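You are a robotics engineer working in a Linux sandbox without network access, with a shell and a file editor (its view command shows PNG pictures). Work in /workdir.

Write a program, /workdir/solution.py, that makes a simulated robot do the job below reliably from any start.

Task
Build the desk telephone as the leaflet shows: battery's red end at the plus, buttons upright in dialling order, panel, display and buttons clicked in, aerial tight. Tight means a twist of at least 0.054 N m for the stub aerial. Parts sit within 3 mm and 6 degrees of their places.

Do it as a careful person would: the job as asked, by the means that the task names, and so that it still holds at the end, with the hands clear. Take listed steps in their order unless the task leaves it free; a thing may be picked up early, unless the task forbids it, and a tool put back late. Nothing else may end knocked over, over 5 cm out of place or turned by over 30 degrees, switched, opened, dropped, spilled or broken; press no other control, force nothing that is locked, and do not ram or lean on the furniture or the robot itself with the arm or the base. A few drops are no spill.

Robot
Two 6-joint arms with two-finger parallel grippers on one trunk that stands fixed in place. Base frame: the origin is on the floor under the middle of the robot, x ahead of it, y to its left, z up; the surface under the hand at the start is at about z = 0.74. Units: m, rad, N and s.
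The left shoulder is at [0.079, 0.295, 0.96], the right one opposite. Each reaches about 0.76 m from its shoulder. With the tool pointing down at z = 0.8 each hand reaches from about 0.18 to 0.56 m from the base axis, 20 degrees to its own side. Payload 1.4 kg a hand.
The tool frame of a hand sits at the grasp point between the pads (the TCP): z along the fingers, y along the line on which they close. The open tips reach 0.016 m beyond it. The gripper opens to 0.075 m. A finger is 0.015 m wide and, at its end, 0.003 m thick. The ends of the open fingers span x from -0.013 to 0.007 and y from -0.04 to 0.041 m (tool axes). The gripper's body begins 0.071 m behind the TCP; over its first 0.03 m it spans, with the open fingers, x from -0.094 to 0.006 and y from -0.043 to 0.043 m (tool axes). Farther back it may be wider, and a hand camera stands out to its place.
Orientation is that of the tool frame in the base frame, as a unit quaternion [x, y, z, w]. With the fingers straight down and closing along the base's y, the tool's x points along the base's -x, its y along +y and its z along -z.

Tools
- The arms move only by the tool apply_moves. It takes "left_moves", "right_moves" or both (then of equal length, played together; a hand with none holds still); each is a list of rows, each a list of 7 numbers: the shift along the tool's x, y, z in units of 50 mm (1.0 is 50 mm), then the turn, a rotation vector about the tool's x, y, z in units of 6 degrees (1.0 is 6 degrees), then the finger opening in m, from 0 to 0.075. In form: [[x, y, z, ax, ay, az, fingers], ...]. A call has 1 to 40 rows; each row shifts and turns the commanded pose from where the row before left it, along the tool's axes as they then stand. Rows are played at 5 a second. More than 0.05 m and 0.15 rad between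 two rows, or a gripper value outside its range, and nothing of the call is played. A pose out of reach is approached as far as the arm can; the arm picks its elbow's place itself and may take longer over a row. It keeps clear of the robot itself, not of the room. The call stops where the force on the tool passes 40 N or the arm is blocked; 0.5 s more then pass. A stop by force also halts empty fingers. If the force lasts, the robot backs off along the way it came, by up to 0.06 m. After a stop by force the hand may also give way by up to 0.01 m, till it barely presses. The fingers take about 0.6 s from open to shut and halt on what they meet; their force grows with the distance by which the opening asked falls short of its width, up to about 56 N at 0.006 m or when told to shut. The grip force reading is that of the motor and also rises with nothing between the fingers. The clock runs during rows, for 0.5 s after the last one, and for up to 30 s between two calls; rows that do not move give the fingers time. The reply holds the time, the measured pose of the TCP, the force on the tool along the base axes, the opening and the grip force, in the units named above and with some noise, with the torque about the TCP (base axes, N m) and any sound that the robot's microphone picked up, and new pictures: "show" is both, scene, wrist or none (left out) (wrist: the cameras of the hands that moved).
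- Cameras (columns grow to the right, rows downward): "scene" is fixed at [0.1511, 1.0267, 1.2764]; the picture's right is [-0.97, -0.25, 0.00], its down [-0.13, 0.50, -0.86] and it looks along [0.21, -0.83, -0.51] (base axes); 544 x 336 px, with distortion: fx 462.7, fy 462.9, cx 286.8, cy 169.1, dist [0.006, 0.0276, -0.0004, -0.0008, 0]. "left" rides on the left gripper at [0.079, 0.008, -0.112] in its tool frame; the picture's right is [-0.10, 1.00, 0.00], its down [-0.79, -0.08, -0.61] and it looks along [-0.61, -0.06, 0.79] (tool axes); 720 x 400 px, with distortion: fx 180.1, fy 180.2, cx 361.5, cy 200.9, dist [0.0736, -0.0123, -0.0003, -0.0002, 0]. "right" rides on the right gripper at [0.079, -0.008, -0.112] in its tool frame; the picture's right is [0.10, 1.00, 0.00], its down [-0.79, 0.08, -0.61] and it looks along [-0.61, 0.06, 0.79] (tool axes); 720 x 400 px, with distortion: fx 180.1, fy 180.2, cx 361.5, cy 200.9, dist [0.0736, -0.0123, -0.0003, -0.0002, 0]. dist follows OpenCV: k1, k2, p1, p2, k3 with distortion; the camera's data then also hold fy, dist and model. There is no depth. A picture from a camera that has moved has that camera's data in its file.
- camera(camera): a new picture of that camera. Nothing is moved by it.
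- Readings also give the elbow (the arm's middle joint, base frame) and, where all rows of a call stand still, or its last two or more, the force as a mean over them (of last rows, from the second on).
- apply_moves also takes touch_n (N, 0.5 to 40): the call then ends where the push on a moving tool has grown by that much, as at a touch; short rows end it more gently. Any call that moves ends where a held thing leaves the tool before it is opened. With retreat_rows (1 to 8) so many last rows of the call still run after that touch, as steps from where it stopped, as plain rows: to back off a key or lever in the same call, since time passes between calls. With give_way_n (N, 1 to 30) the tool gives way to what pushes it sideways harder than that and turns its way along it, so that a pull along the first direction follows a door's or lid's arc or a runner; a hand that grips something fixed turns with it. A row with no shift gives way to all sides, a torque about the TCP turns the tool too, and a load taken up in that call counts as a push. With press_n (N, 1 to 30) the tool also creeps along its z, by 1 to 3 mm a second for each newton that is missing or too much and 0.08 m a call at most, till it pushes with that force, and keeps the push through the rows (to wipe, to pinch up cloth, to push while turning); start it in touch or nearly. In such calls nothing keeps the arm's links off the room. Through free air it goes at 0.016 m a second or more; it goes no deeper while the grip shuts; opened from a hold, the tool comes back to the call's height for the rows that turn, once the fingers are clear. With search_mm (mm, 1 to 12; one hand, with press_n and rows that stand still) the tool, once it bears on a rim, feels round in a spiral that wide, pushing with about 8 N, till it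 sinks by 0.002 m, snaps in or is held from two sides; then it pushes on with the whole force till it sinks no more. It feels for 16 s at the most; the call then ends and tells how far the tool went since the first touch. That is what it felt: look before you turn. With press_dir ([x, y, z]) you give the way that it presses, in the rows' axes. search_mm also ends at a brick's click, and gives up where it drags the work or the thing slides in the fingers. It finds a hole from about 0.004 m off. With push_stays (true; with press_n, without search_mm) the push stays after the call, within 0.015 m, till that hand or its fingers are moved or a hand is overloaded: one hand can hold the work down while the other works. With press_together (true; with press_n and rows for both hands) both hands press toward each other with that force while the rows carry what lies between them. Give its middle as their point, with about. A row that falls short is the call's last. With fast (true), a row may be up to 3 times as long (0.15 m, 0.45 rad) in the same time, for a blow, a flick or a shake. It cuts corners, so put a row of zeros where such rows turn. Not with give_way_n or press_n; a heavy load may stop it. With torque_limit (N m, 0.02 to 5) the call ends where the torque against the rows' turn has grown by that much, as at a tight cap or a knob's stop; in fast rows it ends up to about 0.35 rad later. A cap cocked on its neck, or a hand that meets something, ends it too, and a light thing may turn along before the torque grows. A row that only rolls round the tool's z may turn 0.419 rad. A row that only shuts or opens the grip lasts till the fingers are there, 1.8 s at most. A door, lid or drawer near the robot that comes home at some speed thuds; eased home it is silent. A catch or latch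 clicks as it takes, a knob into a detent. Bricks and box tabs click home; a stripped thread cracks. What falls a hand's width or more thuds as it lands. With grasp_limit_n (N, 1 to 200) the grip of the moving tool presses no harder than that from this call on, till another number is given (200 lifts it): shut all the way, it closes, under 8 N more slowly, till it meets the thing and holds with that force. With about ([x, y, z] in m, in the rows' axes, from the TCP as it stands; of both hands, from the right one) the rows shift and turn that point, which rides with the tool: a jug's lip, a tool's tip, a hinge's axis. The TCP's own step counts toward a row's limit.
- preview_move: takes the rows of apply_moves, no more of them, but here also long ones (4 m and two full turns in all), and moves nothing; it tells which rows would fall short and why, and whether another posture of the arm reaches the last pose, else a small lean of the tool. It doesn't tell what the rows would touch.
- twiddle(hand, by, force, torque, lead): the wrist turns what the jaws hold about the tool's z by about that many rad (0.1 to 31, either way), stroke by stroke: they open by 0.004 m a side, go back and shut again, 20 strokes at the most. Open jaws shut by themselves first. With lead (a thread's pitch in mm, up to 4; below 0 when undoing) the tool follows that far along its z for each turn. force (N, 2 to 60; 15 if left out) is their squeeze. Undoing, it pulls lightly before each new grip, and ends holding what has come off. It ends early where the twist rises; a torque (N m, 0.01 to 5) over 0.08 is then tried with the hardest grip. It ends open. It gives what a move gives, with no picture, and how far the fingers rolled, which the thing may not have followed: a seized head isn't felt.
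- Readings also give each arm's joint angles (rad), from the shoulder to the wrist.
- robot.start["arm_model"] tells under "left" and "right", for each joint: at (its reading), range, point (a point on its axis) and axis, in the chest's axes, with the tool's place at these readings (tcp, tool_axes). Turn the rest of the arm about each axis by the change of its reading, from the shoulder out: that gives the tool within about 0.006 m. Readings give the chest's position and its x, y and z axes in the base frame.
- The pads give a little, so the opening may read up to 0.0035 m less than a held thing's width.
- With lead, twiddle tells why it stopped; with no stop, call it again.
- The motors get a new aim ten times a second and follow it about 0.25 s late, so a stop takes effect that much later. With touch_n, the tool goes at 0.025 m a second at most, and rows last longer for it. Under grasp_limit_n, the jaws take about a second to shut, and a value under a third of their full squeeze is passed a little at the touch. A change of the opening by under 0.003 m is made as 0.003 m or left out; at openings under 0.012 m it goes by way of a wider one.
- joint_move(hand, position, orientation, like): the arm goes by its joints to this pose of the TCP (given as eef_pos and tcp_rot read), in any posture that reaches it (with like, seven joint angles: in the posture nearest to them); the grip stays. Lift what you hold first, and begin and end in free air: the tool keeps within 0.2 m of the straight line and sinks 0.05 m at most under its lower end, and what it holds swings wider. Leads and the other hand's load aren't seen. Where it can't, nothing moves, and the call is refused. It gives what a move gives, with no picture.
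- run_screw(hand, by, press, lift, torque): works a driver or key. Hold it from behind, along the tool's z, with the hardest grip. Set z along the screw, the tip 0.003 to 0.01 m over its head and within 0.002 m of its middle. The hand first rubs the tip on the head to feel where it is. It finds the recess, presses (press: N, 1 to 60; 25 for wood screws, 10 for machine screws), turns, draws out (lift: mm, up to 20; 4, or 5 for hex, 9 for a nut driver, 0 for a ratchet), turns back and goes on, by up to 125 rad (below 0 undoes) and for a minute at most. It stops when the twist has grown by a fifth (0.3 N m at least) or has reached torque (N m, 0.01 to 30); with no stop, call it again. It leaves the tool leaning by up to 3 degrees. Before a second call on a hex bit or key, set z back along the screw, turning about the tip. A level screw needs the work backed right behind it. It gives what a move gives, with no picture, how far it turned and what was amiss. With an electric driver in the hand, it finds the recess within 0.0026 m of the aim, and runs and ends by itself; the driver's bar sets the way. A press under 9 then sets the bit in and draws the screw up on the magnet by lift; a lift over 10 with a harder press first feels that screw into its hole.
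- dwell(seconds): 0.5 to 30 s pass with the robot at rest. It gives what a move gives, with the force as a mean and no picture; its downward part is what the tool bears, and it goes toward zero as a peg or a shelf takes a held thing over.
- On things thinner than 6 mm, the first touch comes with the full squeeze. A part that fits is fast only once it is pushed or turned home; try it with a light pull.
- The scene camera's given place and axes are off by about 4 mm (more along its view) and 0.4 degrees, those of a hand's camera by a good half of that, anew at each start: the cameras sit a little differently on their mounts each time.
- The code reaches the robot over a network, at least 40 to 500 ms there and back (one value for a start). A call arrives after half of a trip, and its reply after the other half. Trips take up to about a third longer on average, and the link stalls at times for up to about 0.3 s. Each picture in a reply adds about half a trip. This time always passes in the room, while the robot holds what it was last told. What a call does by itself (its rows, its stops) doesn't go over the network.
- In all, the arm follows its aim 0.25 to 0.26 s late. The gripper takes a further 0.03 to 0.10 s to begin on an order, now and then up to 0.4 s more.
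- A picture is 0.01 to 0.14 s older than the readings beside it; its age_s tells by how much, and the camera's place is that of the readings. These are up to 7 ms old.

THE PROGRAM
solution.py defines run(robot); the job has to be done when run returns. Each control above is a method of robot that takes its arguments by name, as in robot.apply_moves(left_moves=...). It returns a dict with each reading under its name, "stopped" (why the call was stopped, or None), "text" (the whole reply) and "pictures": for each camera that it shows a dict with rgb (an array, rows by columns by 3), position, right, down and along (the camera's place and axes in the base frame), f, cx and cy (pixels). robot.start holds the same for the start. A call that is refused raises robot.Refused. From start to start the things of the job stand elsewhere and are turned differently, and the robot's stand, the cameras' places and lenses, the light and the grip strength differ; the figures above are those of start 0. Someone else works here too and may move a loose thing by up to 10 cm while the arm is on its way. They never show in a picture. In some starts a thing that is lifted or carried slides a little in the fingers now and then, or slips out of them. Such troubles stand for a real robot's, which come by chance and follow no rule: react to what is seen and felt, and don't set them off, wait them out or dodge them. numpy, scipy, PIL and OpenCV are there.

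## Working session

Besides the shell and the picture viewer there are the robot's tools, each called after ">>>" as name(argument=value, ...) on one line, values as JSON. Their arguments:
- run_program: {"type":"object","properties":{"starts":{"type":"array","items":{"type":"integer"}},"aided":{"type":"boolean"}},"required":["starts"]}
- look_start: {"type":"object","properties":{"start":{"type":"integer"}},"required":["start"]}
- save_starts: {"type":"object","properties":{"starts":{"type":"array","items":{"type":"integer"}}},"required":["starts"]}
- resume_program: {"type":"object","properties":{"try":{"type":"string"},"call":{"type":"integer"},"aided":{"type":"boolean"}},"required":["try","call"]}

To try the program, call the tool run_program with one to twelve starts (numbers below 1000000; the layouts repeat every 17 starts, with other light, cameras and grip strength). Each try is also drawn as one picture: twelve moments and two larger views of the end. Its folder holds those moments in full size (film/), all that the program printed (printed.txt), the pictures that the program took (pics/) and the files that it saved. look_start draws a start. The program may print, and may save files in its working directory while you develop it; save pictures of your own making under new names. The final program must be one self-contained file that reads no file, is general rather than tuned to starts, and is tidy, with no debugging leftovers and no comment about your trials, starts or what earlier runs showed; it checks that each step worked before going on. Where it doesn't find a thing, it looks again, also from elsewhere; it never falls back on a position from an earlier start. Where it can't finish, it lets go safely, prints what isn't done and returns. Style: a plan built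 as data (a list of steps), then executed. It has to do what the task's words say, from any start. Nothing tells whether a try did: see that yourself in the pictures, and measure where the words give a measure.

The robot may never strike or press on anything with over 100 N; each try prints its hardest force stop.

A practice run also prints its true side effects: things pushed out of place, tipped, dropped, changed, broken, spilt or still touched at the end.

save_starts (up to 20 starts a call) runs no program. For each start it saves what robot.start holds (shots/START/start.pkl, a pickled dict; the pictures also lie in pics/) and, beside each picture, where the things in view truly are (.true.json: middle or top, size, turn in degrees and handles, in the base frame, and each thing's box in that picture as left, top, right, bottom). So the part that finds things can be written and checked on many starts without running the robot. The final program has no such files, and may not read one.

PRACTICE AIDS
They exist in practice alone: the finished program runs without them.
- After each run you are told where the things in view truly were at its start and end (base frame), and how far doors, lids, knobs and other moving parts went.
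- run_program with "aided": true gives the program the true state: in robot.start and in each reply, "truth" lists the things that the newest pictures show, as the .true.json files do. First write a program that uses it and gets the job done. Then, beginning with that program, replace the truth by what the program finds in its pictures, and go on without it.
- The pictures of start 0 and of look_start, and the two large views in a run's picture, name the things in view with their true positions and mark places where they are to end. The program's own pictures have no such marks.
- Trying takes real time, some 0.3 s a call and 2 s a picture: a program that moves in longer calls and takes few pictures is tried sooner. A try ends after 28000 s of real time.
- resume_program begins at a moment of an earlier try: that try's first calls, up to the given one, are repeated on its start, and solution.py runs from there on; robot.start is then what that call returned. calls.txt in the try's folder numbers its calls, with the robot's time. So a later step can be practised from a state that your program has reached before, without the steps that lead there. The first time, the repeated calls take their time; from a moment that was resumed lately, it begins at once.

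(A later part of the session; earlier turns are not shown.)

>>> run_program(starts=[182,183,184,185,186,198])

```text
start 182: the program ran to its end; ended at 2311 s after 1139 calls; force stops 0; side effects: none; picture: runs/083_start182/film.png
truly, at the start (base frame, m): telephone base middle [0.564, 0.09, 0.758], turned -1.0 degrees; phone cell pack middle [0.42, 0.219, 0.752], turned 78.0 degrees; round loudspeaker middle [0.422, 0.367, 0.753], turned 11.0 degrees; main circuit board middle [0.698, -0.138, 0.759], turned -90.0 degrees; cordless handset middle [0.657, 0.445, 0.764], turned -154.0 degrees; keypad panel middle [0.567, 0.267, 0.758], turned -90.0 degrees; display unit middle [0.527, -0.321, 0.755], turned -96.0 degrees; number one button middle [0.458, -0.248, 0.754], turned -94.0 degrees; number two button middle [0.562, -0.145, 0.754], turned -86.0 degrees; number three button middle [0.453, -0.16, 0.753], turned 13.0 degrees; number four button middle [0.562, -0.249, 0.754], turned -89.0 degrees; number five button middle [0.51, -0.145, 0.754], turned -97.0 degrees; number six button middle [0.614, -0.093, 0.754], turned -82.0 degrees; call button middle [0.512, -0.11, 0.753], turned 135.0 degrees; number seven button middle [0.551, -0.18, 0.753], turned -42.0 degrees; number eight button middle [0.418, -0.039, 0.753], turned 7.0 degrees
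truly, at the end (base frame, m): telephone base middle [0.494, 0.09, 0.758], turned 88.0 degrees; cordless handset middle [0.493, 0.024, 0.78], turned -91.0 degrees; keypad panel middle [0.495, 0.119, 0.778], turned 88.0 degrees; display unit middle [0.435, 0.107, 0.789], turned 88.0 degrees; number one button middle [0.48, 0.07, 0.781], turned 89.0 degrees; number two button middle [0.481, 0.102, 0.781], turned 89.0 degrees; number three button middle [0.482, 0.134, 0.781], turned 87.0 degrees; number four button middle [0.507, 0.069, 0.781], turned 89.0 degrees; number five button middle [0.508, 0.101, 0.781], turned 88.0 degrees; number six button middle [0.509, 0.133, 0.781], turned 89.0 degrees; call button middle [0.483, 0.166, 0.781], turned 88.0 degrees; number seven button middle [0.534, 0.068, 0.781], turned 89.0 degrees; number eight button middle [0.535, 0.1, 0.781], turned 88.0 degrees; number nine button middle [0.536, 0.132, 0.781], turned 89.0 degrees; star button middle [0.561, 0.067, 0.781], turned 88.0 degrees; number zero button middle [0.562, 0.099, 0.781], turned 88.0 degrees
Looking for the handset.
The telephone is built.

start 183: the program ran to its end; ended at 2184 s after 899 calls; force stops 0; side effects: none; picture: runs/083_start183/film.png
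truly, at the start (base frame, m): telephone base middle [0.381, 0.049, 0.758], turned 90.0 degrees; phone cell pack middle [0.349, 0.463, 0.751], turned -146.0 degrees; round loudspeaker middle [0.261, 0.201, 0.753], turned 6.0 degrees; main circuit board middle [0.548, -0.175, 0.759], turned -90.0 degrees; cordless handset middle [0.478, 0.464, 0.762], turned 134.0 degrees; keypad panel middle [0.415, 0.23, 0.758], turned -90.0 degrees; display unit middle [0.546, -0.364, 0.755], turned -174.0 degrees; number one button middle [0.308, -0.286, 0.754], turned -94.0 degrees; number two button middle [0.412, -0.182, 0.754], turned -86.0 degrees; number three button middle [0.308, -0.182, 0.754], turned -91.0 degrees; number four button middle [0.412, -0.286, 0.754], turned -89.0 degrees; number five button middle [0.377, -0.211, 0.753], turned -104.0 degrees; number six button middle [0.463, -0.099, 0.753], turned 167.0 degrees; call button middle [0.341, -0.113, 0.753], turned -74.0 degrees; number seven button middle [0.434, -0.229, 0.753], turned -69.0 degrees; number eight button middle [0.261, -0.09, 0.753], turned -58.0 degrees
truly, at the end (base frame, m): telephone base middle [0.383, 0.053, 0.758], turned 89.0 degrees; cordless handset middle [0.382, -0.013, 0.78], turned 89.0 degrees; keypad panel middle [0.383, 0.082, 0.778], turned 89.0 degrees; display unit middle [0.323, 0.069, 0.789], turned 89.0 degrees; number one button middle [0.369, 0.032, 0.781], turned 90.0 degrees; number two button middle [0.369, 0.064, 0.781], turned 89.0 degrees; number three button middle [0.37, 0.096, 0.781], turned 89.0 degrees; number four button middle [0.396, 0.032, 0.781], turned 89.0 degrees; number five button middle [0.396, 0.064, 0.781], turned 89.0 degrees; number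 six button middle [0.397, 0.096, 0.781], turned 89.0 degrees; call button middle [0.37, 0.128, 0.781], turned 89.0 degrees; number seven button middle [0.423, 0.031, 0.781], turned 89.0 degrees; number eight button middle [0.423, 0.063, 0.781], turned 89.0 degrees; number nine button middle [0.424, 0.095, 0.781], turned 89.0 degrees; star button middle [0.45, 0.031, 0.781], turned 89.0 degrees; number zero button middle [0.45, 0.063, 0.781], turned 89.0 degrees
The telephone is built.

start 184: the program ran to its end; ended at 1728 s after 843 calls; force stops 0; side effects: none; picture: runs/083_start184/film.png
truly, at the start (base frame, m): telephone base middle [0.415, -0.02, 0.758], turned -90.0 degrees; phone cell pack middle [0.262, 0.241, 0.752], turned 52.0 degrees; round loudspeaker middle [0.262, 0.149, 0.753], turned 30.0 degrees; main circuit board middle [0.548, -0.225, 0.759], turned -90.0 degrees; cordless handset middle [0.415, 0.298, 0.764], turned -90.0 degrees; keypad panel middle [0.415, 0.18, 0.758], turned -90.0 degrees; display unit middle [0.4, -0.428, 0.755], turned 118.0 degrees; number one button middle [0.308, -0.336, 0.754], turned -94.0 degrees; number two button middle [0.412, -0.232, 0.754], turned -86.0 degrees; number three button middle [0.308, -0.232, 0.754], turned -91.0 degrees; number four button middle [0.407, -0.352, 0.753], turned 25.0 degrees; number five button middle [0.342, -0.221, 0.753], turned 27.0 degrees; number six button middle [0.458, -0.149, 0.753], turned -53.0 degrees; call button middle [0.341, -0.175, 0.753], turned 89.0 degrees; number seven button middle [0.441, -0.268, 0.753], turned 139.0 degrees; number eight button middle [0.303, -0.142, 0.753], turned -112.0 degrees
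truly, at the end (base frame, m): telephone base middle [0.4, -0.038, 0.758], turned -150.0 degrees; cordless handset middle [0.457, -0.004, 0.78], turned -150.0 degrees; keypad panel middle [0.374, -0.053, 0.778], turned -150.0 degrees; display unit middle [0.417, -0.098, 0.789], turned -150.0 degrees; number one button middle [0.425, -0.04, 0.781], turned -150.0 degrees; number two button middle [0.397, -0.056, 0.781], turned -150.0 degrees; number three button middle [0.369, -0.072, 0.781], turned -150.0 degrees; number four button middle [0.411, -0.016, 0.781], turned -149.0 degrees; number five button middle [0.384, -0.032, 0.781], turned -150.0 degrees; number six button middle [0.356, -0.048, 0.781], turned -150.0 degrees; call button middle [0.342, -0.088, 0.781], turned -149.0 degrees; number seven button middle [0.398, 0.007, 0.781], turned -151.0 degrees; number eight button middle [0.37, -0.009, 0.781], turned -151.0 degrees; number nine button middle [0.342, -0.025, 0.781], turned -150.0 degrees; star button middle [0.384, 0.03, 0.781], turned -151.0 degrees; number zero button middle [0.357, 0.014, 0.781], turned -150.0 degrees
Trouble on the way to fit button #: the button # sits badly in the fingers.
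The telephone is built.

start 185: the program ran to its end; ended at 1765 s after 927 calls; force stops 0; side effects: none; picture: runs/083_start185/film.png
truly, at the start (base frame, m): telephone base middle [0.579, 0.118, 0.758], turned 0.0 degrees; phone cell pack middle [0.376, 0.539, 0.752], turned -13.0 degrees; round loudspeaker middle [0.391, 0.45, 0.753], turned -89.0 degrees; main circuit board middle [0.65, -0.077, 0.759], turned -90.0 degrees; cordless handset middle [0.516, 0.446, 0.764], turned -90.0 degrees; keypad panel middle [0.516, 0.328, 0.758], turned -90.0 degrees; display unit middle [0.619, -0.264, 0.755], turned 52.0 degrees; number one button middle [0.41, -0.189, 0.754], turned -94.0 degrees; number two button middle [0.514, -0.084, 0.754], turned -86.0 degrees; number three button middle [0.41, -0.085, 0.754], turned -91.0 degrees; number four button middle [0.484, -0.201, 0.753], turned -49.0 degrees; number five button middle [0.444, -0.072, 0.753], turned -77.0 degrees; number six button middle [0.566, -0.032, 0.754], turned -82.0 degrees; call button middle [0.462, -0.032, 0.754], turned -87.0 degrees; number seven button middle [0.515, -0.154, 0.753], turned 164.0 degrees; number eight button middle [0.394, 0.051, 0.753], turned -78.0 degrees
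truly, at the end (base frame, m): telephone base middle [0.514, 0.156, 0.758], turned 178.0 degrees; cordless handset middle [0.58, 0.154, 0.78], turned -2.0 degrees; keypad panel middle [0.485, 0.157, 0.778], turned 178.0 degrees; display unit middle [0.497, 0.097, 0.789], turned 178.0 degrees; number one button middle [0.534, 0.142, 0.781], turned 178.0 degrees; number two button middle [0.502, 0.143, 0.781], turned 178.0 degrees; number three button middle [0.47, 0.144, 0.781], turned 180.0 degrees; number four button middle [0.535, 0.169, 0.781], turned 178.0 degrees; number five button middle [0.503, 0.17, 0.781], turned 178.0 degrees; number six button middle [0.471, 0.171, 0.781], turned 178.0 degrees; call button middle [0.438, 0.145, 0.781], turned 178.0 degrees; number seven button middle [0.536, 0.196, 0.781], turned 178.0 degrees; number eight button middle [0.504, 0.197, 0.781], turned 178.0 degrees; number nine button middle [0.472, 0.198, 0.781], turned 178.0 degrees; star button middle [0.537, 0.223, 0.781], turned 178.0 degrees; number zero button middle [0.505, 0.224, 0.781], turned 177.0 degrees
The telephone is built.

start 186: the program ran to its end; ended at 1987 s after 950 calls; force stops 0; side effects: none; picture: runs/083_start186/film.png
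truly, at the start (base frame, m): telephone base middle [0.577, -0.048, 0.758], turned 94.0 degrees; phone cell pack middle [0.563, 0.42, 0.75], turned -3.0 degrees; round loudspeaker middle [0.395, 0.308, 0.753], turned -19.0 degrees; main circuit board middle [0.648, -0.225, 0.759], turned -90.0 degrees; cordless handset middle [0.515, 0.298, 0.764], turned -90.0 degrees; keypad panel middle [0.515, 0.18, 0.758], turned -90.0 degrees; display unit middle [0.624, -0.439, 0.755], turned 141.0 degrees; number one button middle [0.408, -0.336, 0.754], turned -94.0 degrees; number two button middle [0.549, -0.234, 0.753], turned 129.0 degrees; number three button middle [0.379, -0.243, 0.753], turned -11.0 degrees; number four button middle [0.546, -0.319, 0.753], turned 165.0 degrees; number five button middle [0.46, -0.232, 0.754], turned -97.0 degrees; number six button middle [0.564, -0.194, 0.753], turned -79.0 degrees; call button middle [0.46, -0.18, 0.754], turned -87.0 degrees; number seven button middle [0.488, -0.294, 0.753], turned -86.0 degrees; number eight button middle [0.376, -0.096, 0.753], turned 140.0 degrees
truly, at the end (base frame, m): telephone base middle [0.474, -0.021, 0.758], turned 155.0 degrees; cordless handset middle [0.534, -0.049, 0.78], turned 155.0 degrees; keypad panel middle [0.447, -0.009, 0.778], turned 155.0 degrees; display unit middle [0.434, -0.069, 0.789], turned 154.0 degrees; number one button middle [0.487, -0.043, 0.781], turned 155.0 degrees; number two button middle [0.458, -0.029, 0.781], turned 155.0 degrees; number three button middle [0.429, -0.015, 0.781], turned 155.0 degrees; number four button middle [0.498, -0.018, 0.781], turned 155.0 degrees; number five button middle [0.469, -0.005, 0.781], turned 154.0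 degrees; number six button middle [0.44, 0.009, 0.781], turned 154.0 degrees; call button middle [0.4, -0.002, 0.781], turned 154.0 degrees; number seven button middle [0.51, 0.006, 0.781], turned 155.0 degrees; number eight button middle [0.481, 0.02, 0.781], turned 155.0 degrees; number nine button middle [0.452, 0.034, 0.781], turned 155.0 degrees; star button middle [0.521, 0.03, 0.781], turned 154.0 degrees; number zero button middle [0.492, 0.044, 0.781], turned 155.0 degrees
Trouble on the way to set the base in place: the base is not where it was.
Looking for the base.
Looking for the base.
The telephone is built.

start 198: the program ran to its end; ended at 2032 s after 875 calls; force stops 0; side effects: none; picture: runs/083_start198/film.png
truly, at the start (base frame, m): telephone base middle [0.415, 0.03, 0.758], turned -90.0 degrees; phone cell pack middle [0.382, 0.407, 0.752], turned -17.0 degrees; round loudspeaker middle [0.275, 0.406, 0.753], turned -179.0 degrees; main circuit board middle [0.548, -0.175, 0.759], turned -90.0 degrees; cordless handset middle [0.509, 0.404, 0.764], turned 8.0 degrees; keypad panel middle [0.373, 0.236, 0.758], turned -93.0 degrees; display unit middle [0.519, -0.308, 0.755], turned -144.0 degrees; number one button middle [0.308, -0.286, 0.754], turned -94.0 degrees; number two button middle [0.432, -0.178, 0.753], turned -5.0 degrees; number three button middle [0.29, -0.184, 0.753], turned 8.0 degrees; number four button middle [0.412, -0.286, 0.754], turned -89.0 degrees; number five button middle [0.36, -0.182, 0.754], turned -97.0 degrees; number six button middle [0.49, -0.157, 0.753], turned -173.0 degrees; call button middle [0.354, -0.105, 0.753], turned -111.0 degrees; number seven button middle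 [0.396, -0.213, 0.753], turned 159.0 degrees; number eight button middle [0.262, -0.103, 0.753], turned 153.0 degrees
truly, at the end (base frame, m): telephone base middle [0.384, 0.025, 0.758], turned -120.0 degrees; cordless handset middle [0.416, 0.083, 0.78], turned -120.0 degrees; keypad panel middle [0.369, 0.0, 0.778], turned -120.0 degrees; display unit middle [0.428, -0.018, 0.789], turned -120.0 degrees; number one button middle [0.406, 0.036, 0.781], turned -120.0 degrees; number two button middle [0.39, 0.008, 0.781], turned -119.0 degrees; number three button middle [0.374, -0.02, 0.781], turned -120.0 degrees; number four button middle [0.383, 0.049, 0.781], turned -120.0 degrees; number five button middle [0.367, 0.022, 0.781], turned -120.0 degrees; number six button middle [0.351, -0.006, 0.781], turned -120.0 degrees; call button middle [0.358, -0.047, 0.781], turned -120.0 degrees; number seven button middle [0.36, 0.063, 0.781], turned -120.0 degrees; number eight button middle [0.344, 0.035, 0.781], turned -120.0 degrees; number nine button middle [0.328, 0.007, 0.781], turned -120.0 degrees; star button middle [0.336, 0.076, 0.781], turned -120.0 degrees; number zero button middle [0.32, 0.049, 0.781], turned -120.0 degrees
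The telephone is built.
```

```bash
cd /workdir && md5sum solution.py && export OMP_NUM_THREADS=1 OPENBLAS_NUM_THREADS=1 && python dev/check.py 182:0.494,0.09,88 183:0.383,0.053,89 184:0.4,-0.038,-150 185:0.514,0.156,178 186:0.474,-0.021,155 198:0.384,0.025,-120; ls -la /tmp/a.png; cat dev/check.py
```

```text
10b4159ea18a1d8fdb564f83a8c11dcd  solution.py
-rw-r--r-- 1 agent agent 3259901 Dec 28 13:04 /tmp/a.png
"check.py run:x,y,yaw …: level top views of the open phone (battery), the keypad and a side view of the aerial, from a try's own pictures"
import sys,glob,json,cv2,numpy as np,importlib.util
sys.path.insert(0,'/workdir/dev'); from sheet import sheet
spec=importlib.util.spec_from_file_location('m','/workdir/runs/058_start170/solution.py'); m=importlib.util.module_from_spec(spec); spec.loader.exec_module(m)
ims=[];labels=[]
for arg in sys.argv[1:]:
    run,p=arg.split(':'); x,y,yaw=map(float,p.split(',')); P=m.flat_pose(x,y,0.746,yaw)
    fs=sorted(glob.glob(f'/workdir/runs/*_start{run}/pics/*.png'),key=lambda f:(f.split('/')[3],int(f.split('/')[-1].split('_')[0])))
    fs=[f for f in fs if f.split('/')[3]==fs[-1].split('/')[3] and 'scene' not in f]
    def view(f): return m.View({**json.load(open(f[:-3]+'json')),'rgb':cv2.imread(f)[...,::-1]})
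    def top(v,z,c,r,n=330):
        g=np.dstack([*np.meshgrid(np.linspace(c[0]-r,c[0]+r,n),np.linspace(c[1]+r,c[1]-r,n)),np.full((n,n),z)])*1e-3
        return cv2.remap(v.rgb,v.project(m.apply(P,g)).astype(np.float32),None,cv2.INTER_CUBIC)
    def colours(im):
        r,g,b=np.moveaxis(im.astype(float)+8,2,0); return ((r>1.8*g)&(r>1.8*b)).mean(),((g>1.35*r)&(g>1.15*b)).mean()
    def near(v,c): return np.linalg.norm(v.T[:3,3]-m.apply(P,np.array(c)*1e-3))
    vs=[view(f) for f in fs[:110]]
    sc=[(min(colours(top(v,17,(2,-42),40,60))[0],0.05)*colours(top(v,12,(29,44),45,60))[1]*(near(v,(2,-42,17))<0.25),k) for k,v in enumerate(vs)]
    k=max(sc)[1]; ims.append(top(vs[k],14,(20,0),100)); labels.append(run+' '+fs[k].split('/')[-1][:4])
    late=[view(f) for f in fs[-4:]]
    for v,f in zip(late[-2:],fs[-2:]):
        ims.append(top(v,43,(10,0),115)); labels.append(f.split('/')[-1][:4])
    best=None
    for f in fs[-9:-3]:
        v=view(f); c=m.apply(P,np.array([79,74,45])*1e-3)
        if near(v,(79,74,45))<0.2: best=v,f,c
    if best:
        v,f,c=best; u,w=v.project(c[None])[0].astype(int); im=np.pad(v.rgb,((55,55),(55,55),(0,0)))[w:w+110,u:u+110][::-1,::-1]
        ims.append(cv2.resize(im,(330,330),interpolation=cv2.INTER_CUBIC)); labels.append(f.split('/')[-1][:4])
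    else: ims.append(ims[-1]*0); labels.append('')
sheet([(255*(i/255.)**.75).astype(np.uint8) for i in ims],4,'/tmp/a.png',labels)
```

View /tmp/a.png

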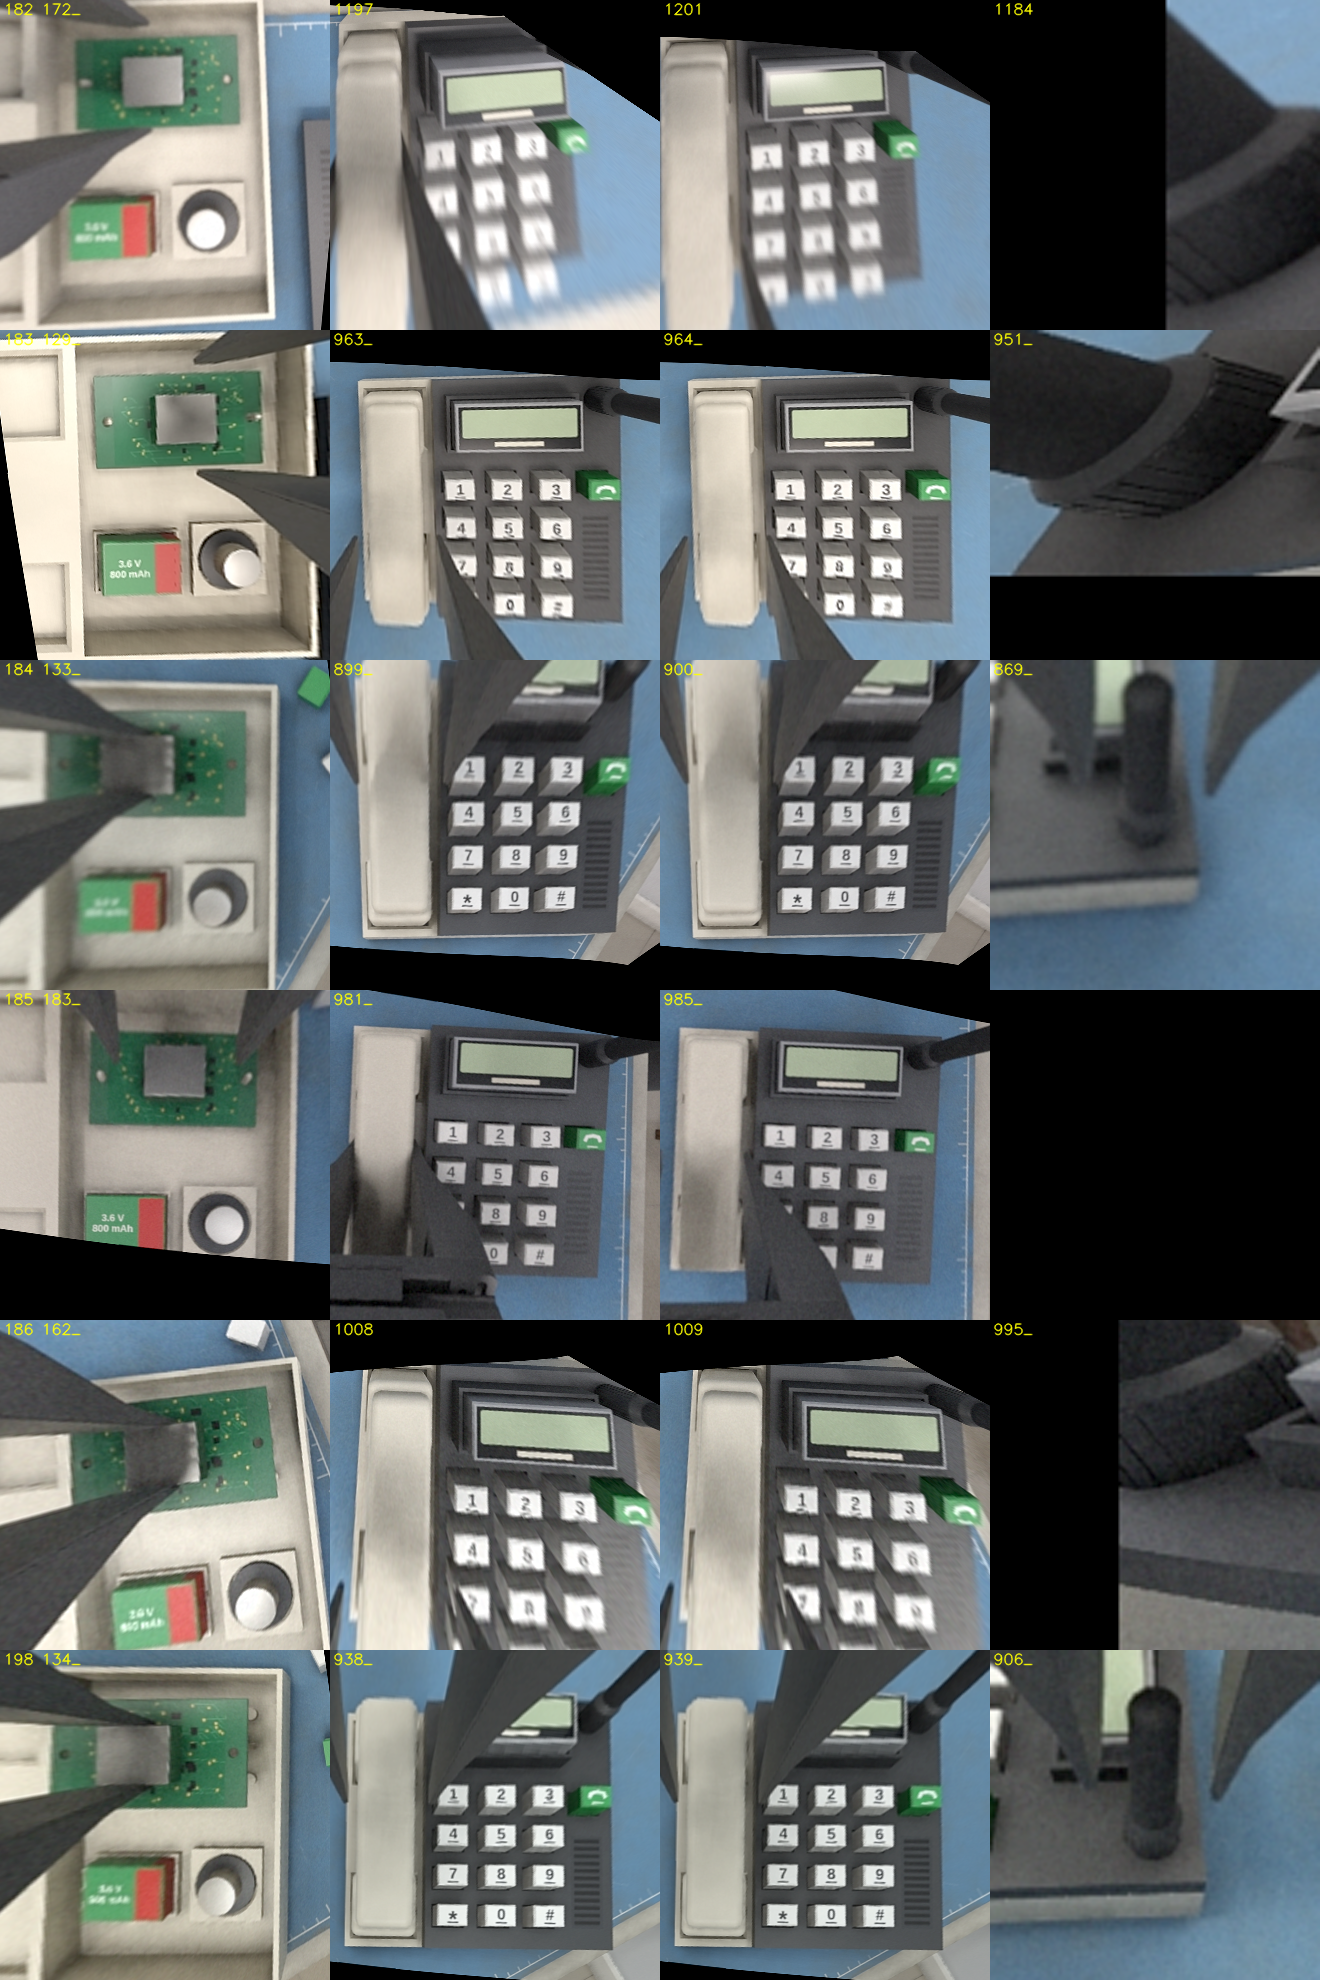

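>>> run_program(starts=[187,188,189,190,191,192])

```text
start 187: the program ran to its end; ended at 1946 s after 937 calls; force stops 1, the hardest at 40 N; side effects: none; picture: runs/084_start187/film.png
truly, at the start (base frame, m): telephone base middle [0.381, 0.135, 0.758], turned -94.0 degrees; phone cell pack middle [0.211, 0.363, 0.752], turned -109.0 degrees; round loudspeaker middle [0.425, 0.558, 0.753], turned -55.0 degrees; main circuit board middle [0.498, -0.075, 0.759], turned -90.0 degrees; cordless handset middle [0.365, 0.448, 0.764], turned -90.0 degrees; keypad panel middle [0.365, 0.33, 0.758], turned -90.0 degrees; display unit middle [0.509, -0.261, 0.755], turned -55.0 degrees; number one button middle [0.273, -0.199, 0.753], turned -132.0 degrees; number two button middle [0.344, -0.098, 0.753], turned 53.0 degrees; number three button middle [0.231, -0.085, 0.753], turned -68.0 degrees; number four button middle [0.364, -0.175, 0.753], turned 78.0 degrees; number five button middle [0.31, -0.082, 0.754], turned -97.0 degrees; number six button middle [0.414, -0.03, 0.754], turned -82.0 degrees; call button middle [0.324, 0.002, 0.753], turned 57.0 degrees; number seven button middle [0.38, -0.123, 0.753], turned 91.0 degrees; number eight button middle [0.232, 0.058, 0.753], turned 148.0 degrees
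truly, at the end (base frame, m): telephone base middle [0.394, 0.114, 0.758], turned -100.0 degrees; cordless handset middle [0.405, 0.179, 0.78], turned -99.0 degrees; keypad panel middle [0.389, 0.085, 0.778], turned -100.0 degrees; display unit middle [0.45, 0.089, 0.789], turned -99.0 degrees; number one button middle [0.411, 0.132, 0.781], turned -99.0 degrees; number two button middle [0.406, 0.1, 0.781], turned -99.0 degrees; number three button middle [0.4, 0.069, 0.781], turned -100.0 degrees; number four button middle [0.385, 0.136, 0.781], turned -100.0 degrees; number five button middle [0.379, 0.105, 0.781], turned -100.0 degrees; number six button middle [0.374, 0.073, 0.781], turned -99.0 degrees; call button middle [0.395, 0.037, 0.781], turned -100.0 degrees; number seven button middle [0.358, 0.141, 0.781], turned -99.0 degrees; number eight button middle [0.352, 0.11, 0.781], turned -100.0 degrees; number nine button middle [0.347, 0.078, 0.781], turned -100.0 degrees; star button middle [0.331, 0.146, 0.781], turned -100.0 degrees; number zero button middle [0.326, 0.114, 0.781], turned -100.0 degrees
Trouble on the way to fit button 1: the button 1 is not where it was.
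Looking for the button 1.
Trouble on the way to screw the aerial tight: the left arm was held up: stopped in row 8 (left hand): the force on the tool passed its limit at 40 N (the readings are from after the stop); the commanded pose is now the measured one.
The telephone is built.

start 188: the program ran to its end; ended at 1969 s after 1028 calls; force stops 0; side effects: none; picture: runs/084_start188/film.png
truly, at the start (base frame, m): telephone base middle [0.515, 0.08, 0.758], turned -90.0 degrees; phone cell pack middle [0.389, 0.358, 0.752], turned -96.0 degrees; round loudspeaker middle [0.45, 0.416, 0.753], turned 118.0 degrees; main circuit board middle [0.648, -0.125, 0.759], turned -90.0 degrees; cordless handset middle [0.587, 0.402, 0.764], turned -96.0 degrees; keypad panel middle [0.515, 0.28, 0.758], turned -90.0 degrees; display unit middle [0.413, -0.329, 0.755], turned 43.0 degrees; number one button middle [0.395, -0.244, 0.753], turned -166.0 degrees; number two button middle [0.512, -0.132, 0.754], turned -86.0 degrees; number three button middle [0.376, -0.12, 0.753], turned 81.0 degrees; number four button middle [0.496, -0.263, 0.753], turned 172.0 degrees; number five button middle [0.46, -0.132, 0.754], turned -97.0 degrees; number six button middle [0.565, -0.041, 0.753], turned 99.0 degrees; call button middle [0.46, -0.08, 0.754], turned -87.0 degrees; number seven button middle [0.532, -0.187, 0.753], turned -42.0 degrees; number eight button middle [0.361, -0.008, 0.753], turned -34.0 degrees
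truly, at the end (base frame, m): telephone base middle [0.455, 0.11, 0.758], turned -180.0 degrees; cordless handset middle [0.522, 0.11, 0.78], turned -180.0 degrees; keypad panel middle [0.426, 0.11, 0.778], turned -180.0 degrees; display unit middle [0.441, 0.05, 0.789], turned -180.0 degrees; number one button middle [0.476, 0.096, 0.781], turned 180.0 degrees; number two button middle [0.444, 0.096, 0.781], turned -179.0 degrees; number three button middle [0.412, 0.095, 0.781], turned -180.0 degrees; number four button middle [0.476, 0.123, 0.781], turned -180.0 degrees; number five button middle [0.444, 0.123, 0.781], turned -180.0 degrees; number six button middle [0.412, 0.122, 0.781], turned -179.0 degrees; call button middle [0.38, 0.095, 0.781], turned -180.0 degrees; number seven button middle [0.476, 0.15, 0.781], turned -179.0 degrees; number eight button middle [0.444, 0.15, 0.781], turned -180.0 degrees; number nine button middle [0.412, 0.149, 0.781], turned -180.0 degrees; star button middle [0.476, 0.177, 0.781], turned -179.0 degrees; number zero button middle [0.444, 0.177, 0.781], turned -180.0 degrees
Trouble on the way to set the base in place: the base is not where it was.
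Looking for the base.
Trouble on the way to fit the board: the board sits badly in the fingers.
The telephone is built.

start 189: the program ran to its end; ended at 1788 s after 896 calls; force stops 0; side effects: none; picture: runs/084_start189/film.png
truly, at the start (base frame, m): telephone base middle [0.465, -0.02, 0.758], turned -90.0 degrees; phone cell pack middle [0.364, 0.308, 0.752], turned -77.0 degrees; round loudspeaker middle [0.325, 0.38, 0.753], turned -3.0 degrees; main circuit board middle [0.598, -0.225, 0.759], turned -90.0 degrees; cordless handset middle [0.505, 0.387, 0.764], turned 72.0 degrees; keypad panel middle [0.465, 0.18, 0.758], turned -90.0 degrees; display unit middle [0.445, -0.392, 0.755], turned -179.0 degrees; number one button middle [0.332, -0.33, 0.753], turned 50.0 degrees; number two button middle [0.478, -0.233, 0.753], turned 171.0 degrees; number three button middle [0.373, -0.252, 0.753], turned 176.0 degrees; number four button middle [0.448, -0.318, 0.753], turned -178.0 degrees; number five button middle [0.41, -0.232, 0.754], turned -97.0 degrees; number six button middle [0.5, -0.155, 0.753], turned 7.0 degrees; call button middle [0.393, -0.161, 0.753], turned 106.0 degrees; number seven button middle [0.462, -0.284, 0.754], turned -96.0 degrees; number eight button middle [0.317, -0.157, 0.753], turned 28.0 degrees
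truly, at the end (base frame, m): telephone base middle [0.416, -0.041, 0.758], turned -167.0 degrees; cordless handset middle [0.481, -0.027, 0.78], turned 13.0 degrees; keypad panel middle [0.387, -0.048, 0.778], turned -167.0 degrees; display unit middle [0.414, -0.103, 0.789], turned -167.0 degrees; number one button middle [0.439, -0.05, 0.781], turned -167.0 degrees; number two button middle [0.408, -0.058, 0.781], turned -167.0 degrees; number three button middle [0.377, -0.065, 0.781], turned -167.0 degrees; number four button middle [0.433, -0.024, 0.781], turned -166.0 degrees; number five button middle [0.402, -0.031, 0.781], turned -168.0 degrees; number six button middle [0.371, -0.038, 0.781], turned -168.0 degrees; call button middle [0.346, -0.072, 0.781], turned -167.0 degrees; number seven button middle [0.427, 0.002, 0.781], turned -168.0 degrees; number eight button middle [0.396, -0.005, 0.781], turned -167.0 degrees; number nine button middle [0.365, -0.012, 0.781], turned -168.0 degrees; star button middle [0.421, 0.029, 0.781], turned -167.0 degrees; number zero button middle [0.39, 0.022, 0.781], turned -167.0 degrees
Looking for the button *.
The telephone is built.

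start 190: the program ran to its end; ended at 2379 s after 1126 calls; force stops 0; side effects: none; picture: runs/084_start190/film.png
truly, at the start (base frame, m): telephone base middle [0.507, 0.075, 0.758], turned 158.0 degrees; phone cell pack middle [0.521, 0.404, 0.752], turned -23.0 degrees; round loudspeaker middle [0.44, 0.477, 0.753], turned -159.0 degrees; main circuit board middle [0.648, -0.125, 0.759], turned -90.0 degrees; cordless handset middle [0.619, 0.472, 0.764], turned -19.0 degrees; keypad panel middle [0.515, 0.28, 0.758], turned -90.0 degrees; display unit middle [0.659, -0.239, 0.755], turned -96.0 degrees; number one button middle [0.428, -0.218, 0.753], turned -85.0 degrees; number two button middle [0.531, -0.124, 0.753], turned 75.0 degrees; number three button middle [0.408, -0.132, 0.754], turned -91.0 degrees; number four button middle [0.542, -0.23, 0.753], turned -115.0 degrees; number five button middle [0.46, -0.132, 0.754], turned -97.0 degrees; number six button middle [0.586, -0.082, 0.753], turned 174.0 degrees; call button middle [0.46, -0.08, 0.754], turned -87.0 degrees; number seven button middle [0.512, -0.184, 0.754], turned -96.0 degrees; number eight button middle [0.343, -0.003, 0.75], turned 164.0 degrees
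truly, at the end (base frame, m): telephone base middle [0.45, 0.104, 0.758], turned 177.0 degrees; cordless handset middle [0.516, 0.101, 0.78], turned 178.0 degrees; keypad panel middle [0.421, 0.106, 0.778], turned 177.0 degrees; display unit middle [0.432, 0.045, 0.789], turned 178.0 degrees; number one button middle [0.47, 0.09, 0.781], turned 177.0 degrees; number two button middle [0.438, 0.091, 0.781], turned 177.0 degrees; number three button middle [0.406, 0.093, 0.781], turned 177.0 degrees; number four button middle [0.472, 0.116, 0.781], turned 178.0 degrees; number five button middle [0.44, 0.118, 0.781], turned 177.0 degrees; number six button middle [0.408, 0.12, 0.781], turned 178.0 degrees; call button middle [0.374, 0.094, 0.781], turned 176.0 degrees; number seven button middle [0.473, 0.143, 0.781], turned 177.0 degrees; number eight button middle [0.441, 0.145, 0.781], turned 177.0 degrees; number nine button middle [0.409, 0.146, 0.781], turned 177.0 degrees; star button middle [0.474, 0.17, 0.781], turned 178.0 degrees; number zero button middle [0.442, 0.172, 0.781], turned 178.0 degrees
Trouble on the way to fit the battery: the left arm was held up: stopped in row 11 (left hand): the held thing left the tool; the commanded pose is now the measured one.
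Looking for the battery.
Looking for the display.
Looking for the button #.
Trouble on the way to fit button *: the button * sits badly in the fingers.
Trouble on the way to fit button *: the button * sits badly in the fingers.
The telephone is built.

start 191: the program ran to its end; ended at 1657 s after 827 calls; force stops 0; side effects: none; picture: runs/084_start191/film.png
truly, at the start (base frame, m): telephone base middle [0.465, -0.07, 0.758], turned -90.0 degrees; phone cell pack middle [0.324, 0.216, 0.752], turned -137.0 degrees; round loudspeaker middle [0.302, 0.042, 0.753], turned -168.0 degrees; main circuit board middle [0.598, -0.275, 0.759], turned -90.0 degrees; cordless handset middle [0.513, 0.286, 0.764], turned -50.0 degrees; keypad panel middle [0.465, 0.13, 0.758], turned -90.0 degrees; display unit middle [0.624, -0.441, 0.755], turned -72.0 degrees; number one button middle [0.342, -0.386, 0.753], turned -18.0 degrees; number two button middle [0.462, -0.282, 0.754], turned -86.0 degrees; number three button middle [0.345, -0.267, 0.753], turned -108.0 degrees; number four button middle [0.462, -0.386, 0.754], turned -89.0 degrees; number five button middle [0.41, -0.282, 0.754], turned -97.0 degrees; number six button middle [0.512, -0.252, 0.753], turned 7.0 degrees; call button middle [0.41, -0.23, 0.754], turned -87.0 degrees; number seven button middle [0.462, -0.334, 0.754], turned -96.0 degrees; number eight button middle [0.338, -0.151, 0.753], turned -150.0 degrees
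truly, at the end (base frame, m): telephone base middle [0.454, -0.11, 0.758], turned -160.0 degrees; cordless handset middle [0.517, -0.086, 0.78], turned -160.0 degrees; keypad panel middle [0.427, -0.12, 0.778], turned -160.0 degrees; display unit middle [0.46, -0.171, 0.789], turned -160.0 degrees; number one button middle [0.479, -0.116, 0.781], turned -160.0 degrees; number two button middle [0.449, -0.127, 0.781], turned -160.0 degrees; number three button middle [0.418, -0.138, 0.781], turned -160.0 degrees; number four button middle [0.469, -0.091, 0.781], turned -160.0 degrees; number five button middle [0.439, -0.101, 0.781], turned -160.0 degrees; number six button middle [0.409, -0.112, 0.781], turned -160.0 degrees; call button middle [0.388, -0.149, 0.781], turned -160.0 degrees; number seven button middle [0.46, -0.065, 0.781], turned -160.0 degrees; number eight button middle [0.43, -0.076, 0.781], turned -160.0 degrees; number nine button middle [0.4, -0.087, 0.781], turned -160.0 degrees; star button middle [0.451, -0.04, 0.781], turned -160.0 degrees; number zero button middle [0.421, -0.051, 0.781], turned -161.0 degrees
The telephone is built.

start 192: the program ran to its end; ended at 1950 s after 942 calls; force stops 0; side effects: none; picture: runs/084_start192/film.png
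truly, at the start (base frame, m): telephone base middle [0.49, 0.085, 0.758], turned -2.0 degrees; phone cell pack middle [0.379, 0.391, 0.752], turned -25.0 degrees; round loudspeaker middle [0.328, 0.477, 0.753], turned -16.0 degrees; main circuit board middle [0.545, -0.139, 0.759], turned -90.0 degrees; cordless handset middle [0.265, 0.356, 0.764], turned -175.0 degrees; keypad panel middle [0.411, 0.266, 0.758], turned -90.0 degrees; display unit middle [0.351, -0.322, 0.755], turned -18.0 degrees; number one button middle [0.305, -0.25, 0.754], turned -94.0 degrees; number two button middle [0.409, -0.146, 0.754], turned -86.0 degrees; number three button middle [0.314, -0.176, 0.753], turned 26.0 degrees; number four button middle [0.452, -0.227, 0.753], turned 120.0 degrees; number five button middle [0.379, -0.148, 0.753], turned 103.0 degrees; number six button middle [0.471, -0.077, 0.753], turned 111.0 degrees; call button middle [0.385, -0.057, 0.753], turned 37.0 degrees; number seven button middle [0.409, -0.198, 0.754], turned -96.0 degrees; number eight button middle [0.253, -0.055, 0.753], turned -89.0 degrees
truly, at the end (base frame, m): telephone base middle [0.372, 0.077, 0.758], turned -153.0 degrees; cordless handset middle [0.431, 0.108, 0.78], turned 27.0 degrees; keypad panel middle [0.346, 0.064, 0.778], turned -153.0 degrees; display unit middle [0.386, 0.017, 0.789], turned -153.0 degrees; number one button middle [0.397, 0.074, 0.781], turned -153.0 degrees; number two button middle [0.369, 0.06, 0.781], turned -153.0 degrees; number three button middle [0.34, 0.045, 0.781], turned -152.0 degrees; number four button middle [0.385, 0.098, 0.781], turned -153.0 degrees; number five button middle [0.357, 0.084, 0.781], turned -153.0 degrees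; number six button middle [0.328, 0.069, 0.781], turned -154.0 degrees; call button middle [0.312, 0.03, 0.781], turned -153.0 degrees; number seven button middle [0.373, 0.122, 0.781], turned -153.0 degrees; number eight button middle [0.344, 0.108, 0.781], turned -152.0 degrees; number nine button middle [0.316, 0.093, 0.781], turned -152.0 degrees; star button middle [0.36, 0.146, 0.781], turned -153.0 degrees; number zero button middle [0.332, 0.132, 0.781], turned -153.0 degrees
Trouble on the way to fit the panel: the left arm was held up: stopped in row 5 (left hand): the held thing left the tool; the commanded pose is now the measured one.
Looking for the panel.
Looking for the button 5.
The telephone is built.
```

```bash
cd /workdir && export OMP_NUM_THREADS=1 OPENBLAS_NUM_THREADS=1 && python dev/check.py 187:0.394,0.114,-100 188:0.455,0.11,180 189:0.416,-0.041,-167 190:0.45,0.104,177 191:0.454,-0.11,-160 192:0.372,0.077,-153; ls runs/084_start187; grep -n -i "handset" solution.py | head -40
```

```text
calls.txt
film
film.png
pics
printed.txt
solution.py
845:def handset_shape():
934:HANDSET = Kind(handset_shape(), [way for y, width in ((0, 38), (-20, 38), (20, 38), (-50, 44.2), (50, 44.2))
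951:    HANDSET: Kind(HANDSET.shape, [way for y in (-59, 59) for x, z, pitches in CUP_GRIPS
995:             Part("aerial", AERIAL, seat(79, 74, 35.3), 5.5), Part("handset", HANDSET, seat(-66, 0, 16), 8)]
1600:        for yaw in np.arange((steps + 1) // 2 if kind in (BUTTON, AERIAL, HANDSET, BOARD) else steps) * 360 / steps:
1714:        turns = {BASE: (0, 90, 180, 270), BUTTON: (0, 90), SPEAKER: [0], BOARD: [0], HANDSET: [0]}.get(kind, (0, 180))
2099:    for name in ("speaker", "battery", "board", "panel", "display", "handset",
2134:LARGE_TO_SMALL = BASE, CASED, PANEL, HANDSET, BOARD, DISPLAY, BATTERY, SPEAKER, AERIAL, BUTTON
2422:    if part.kind is OVERTURNED[HANDSET]:
2782:        Step("lay the handset in its cradle", fit, ("handset",)), Step("see that all is still clicked in", secure),
```

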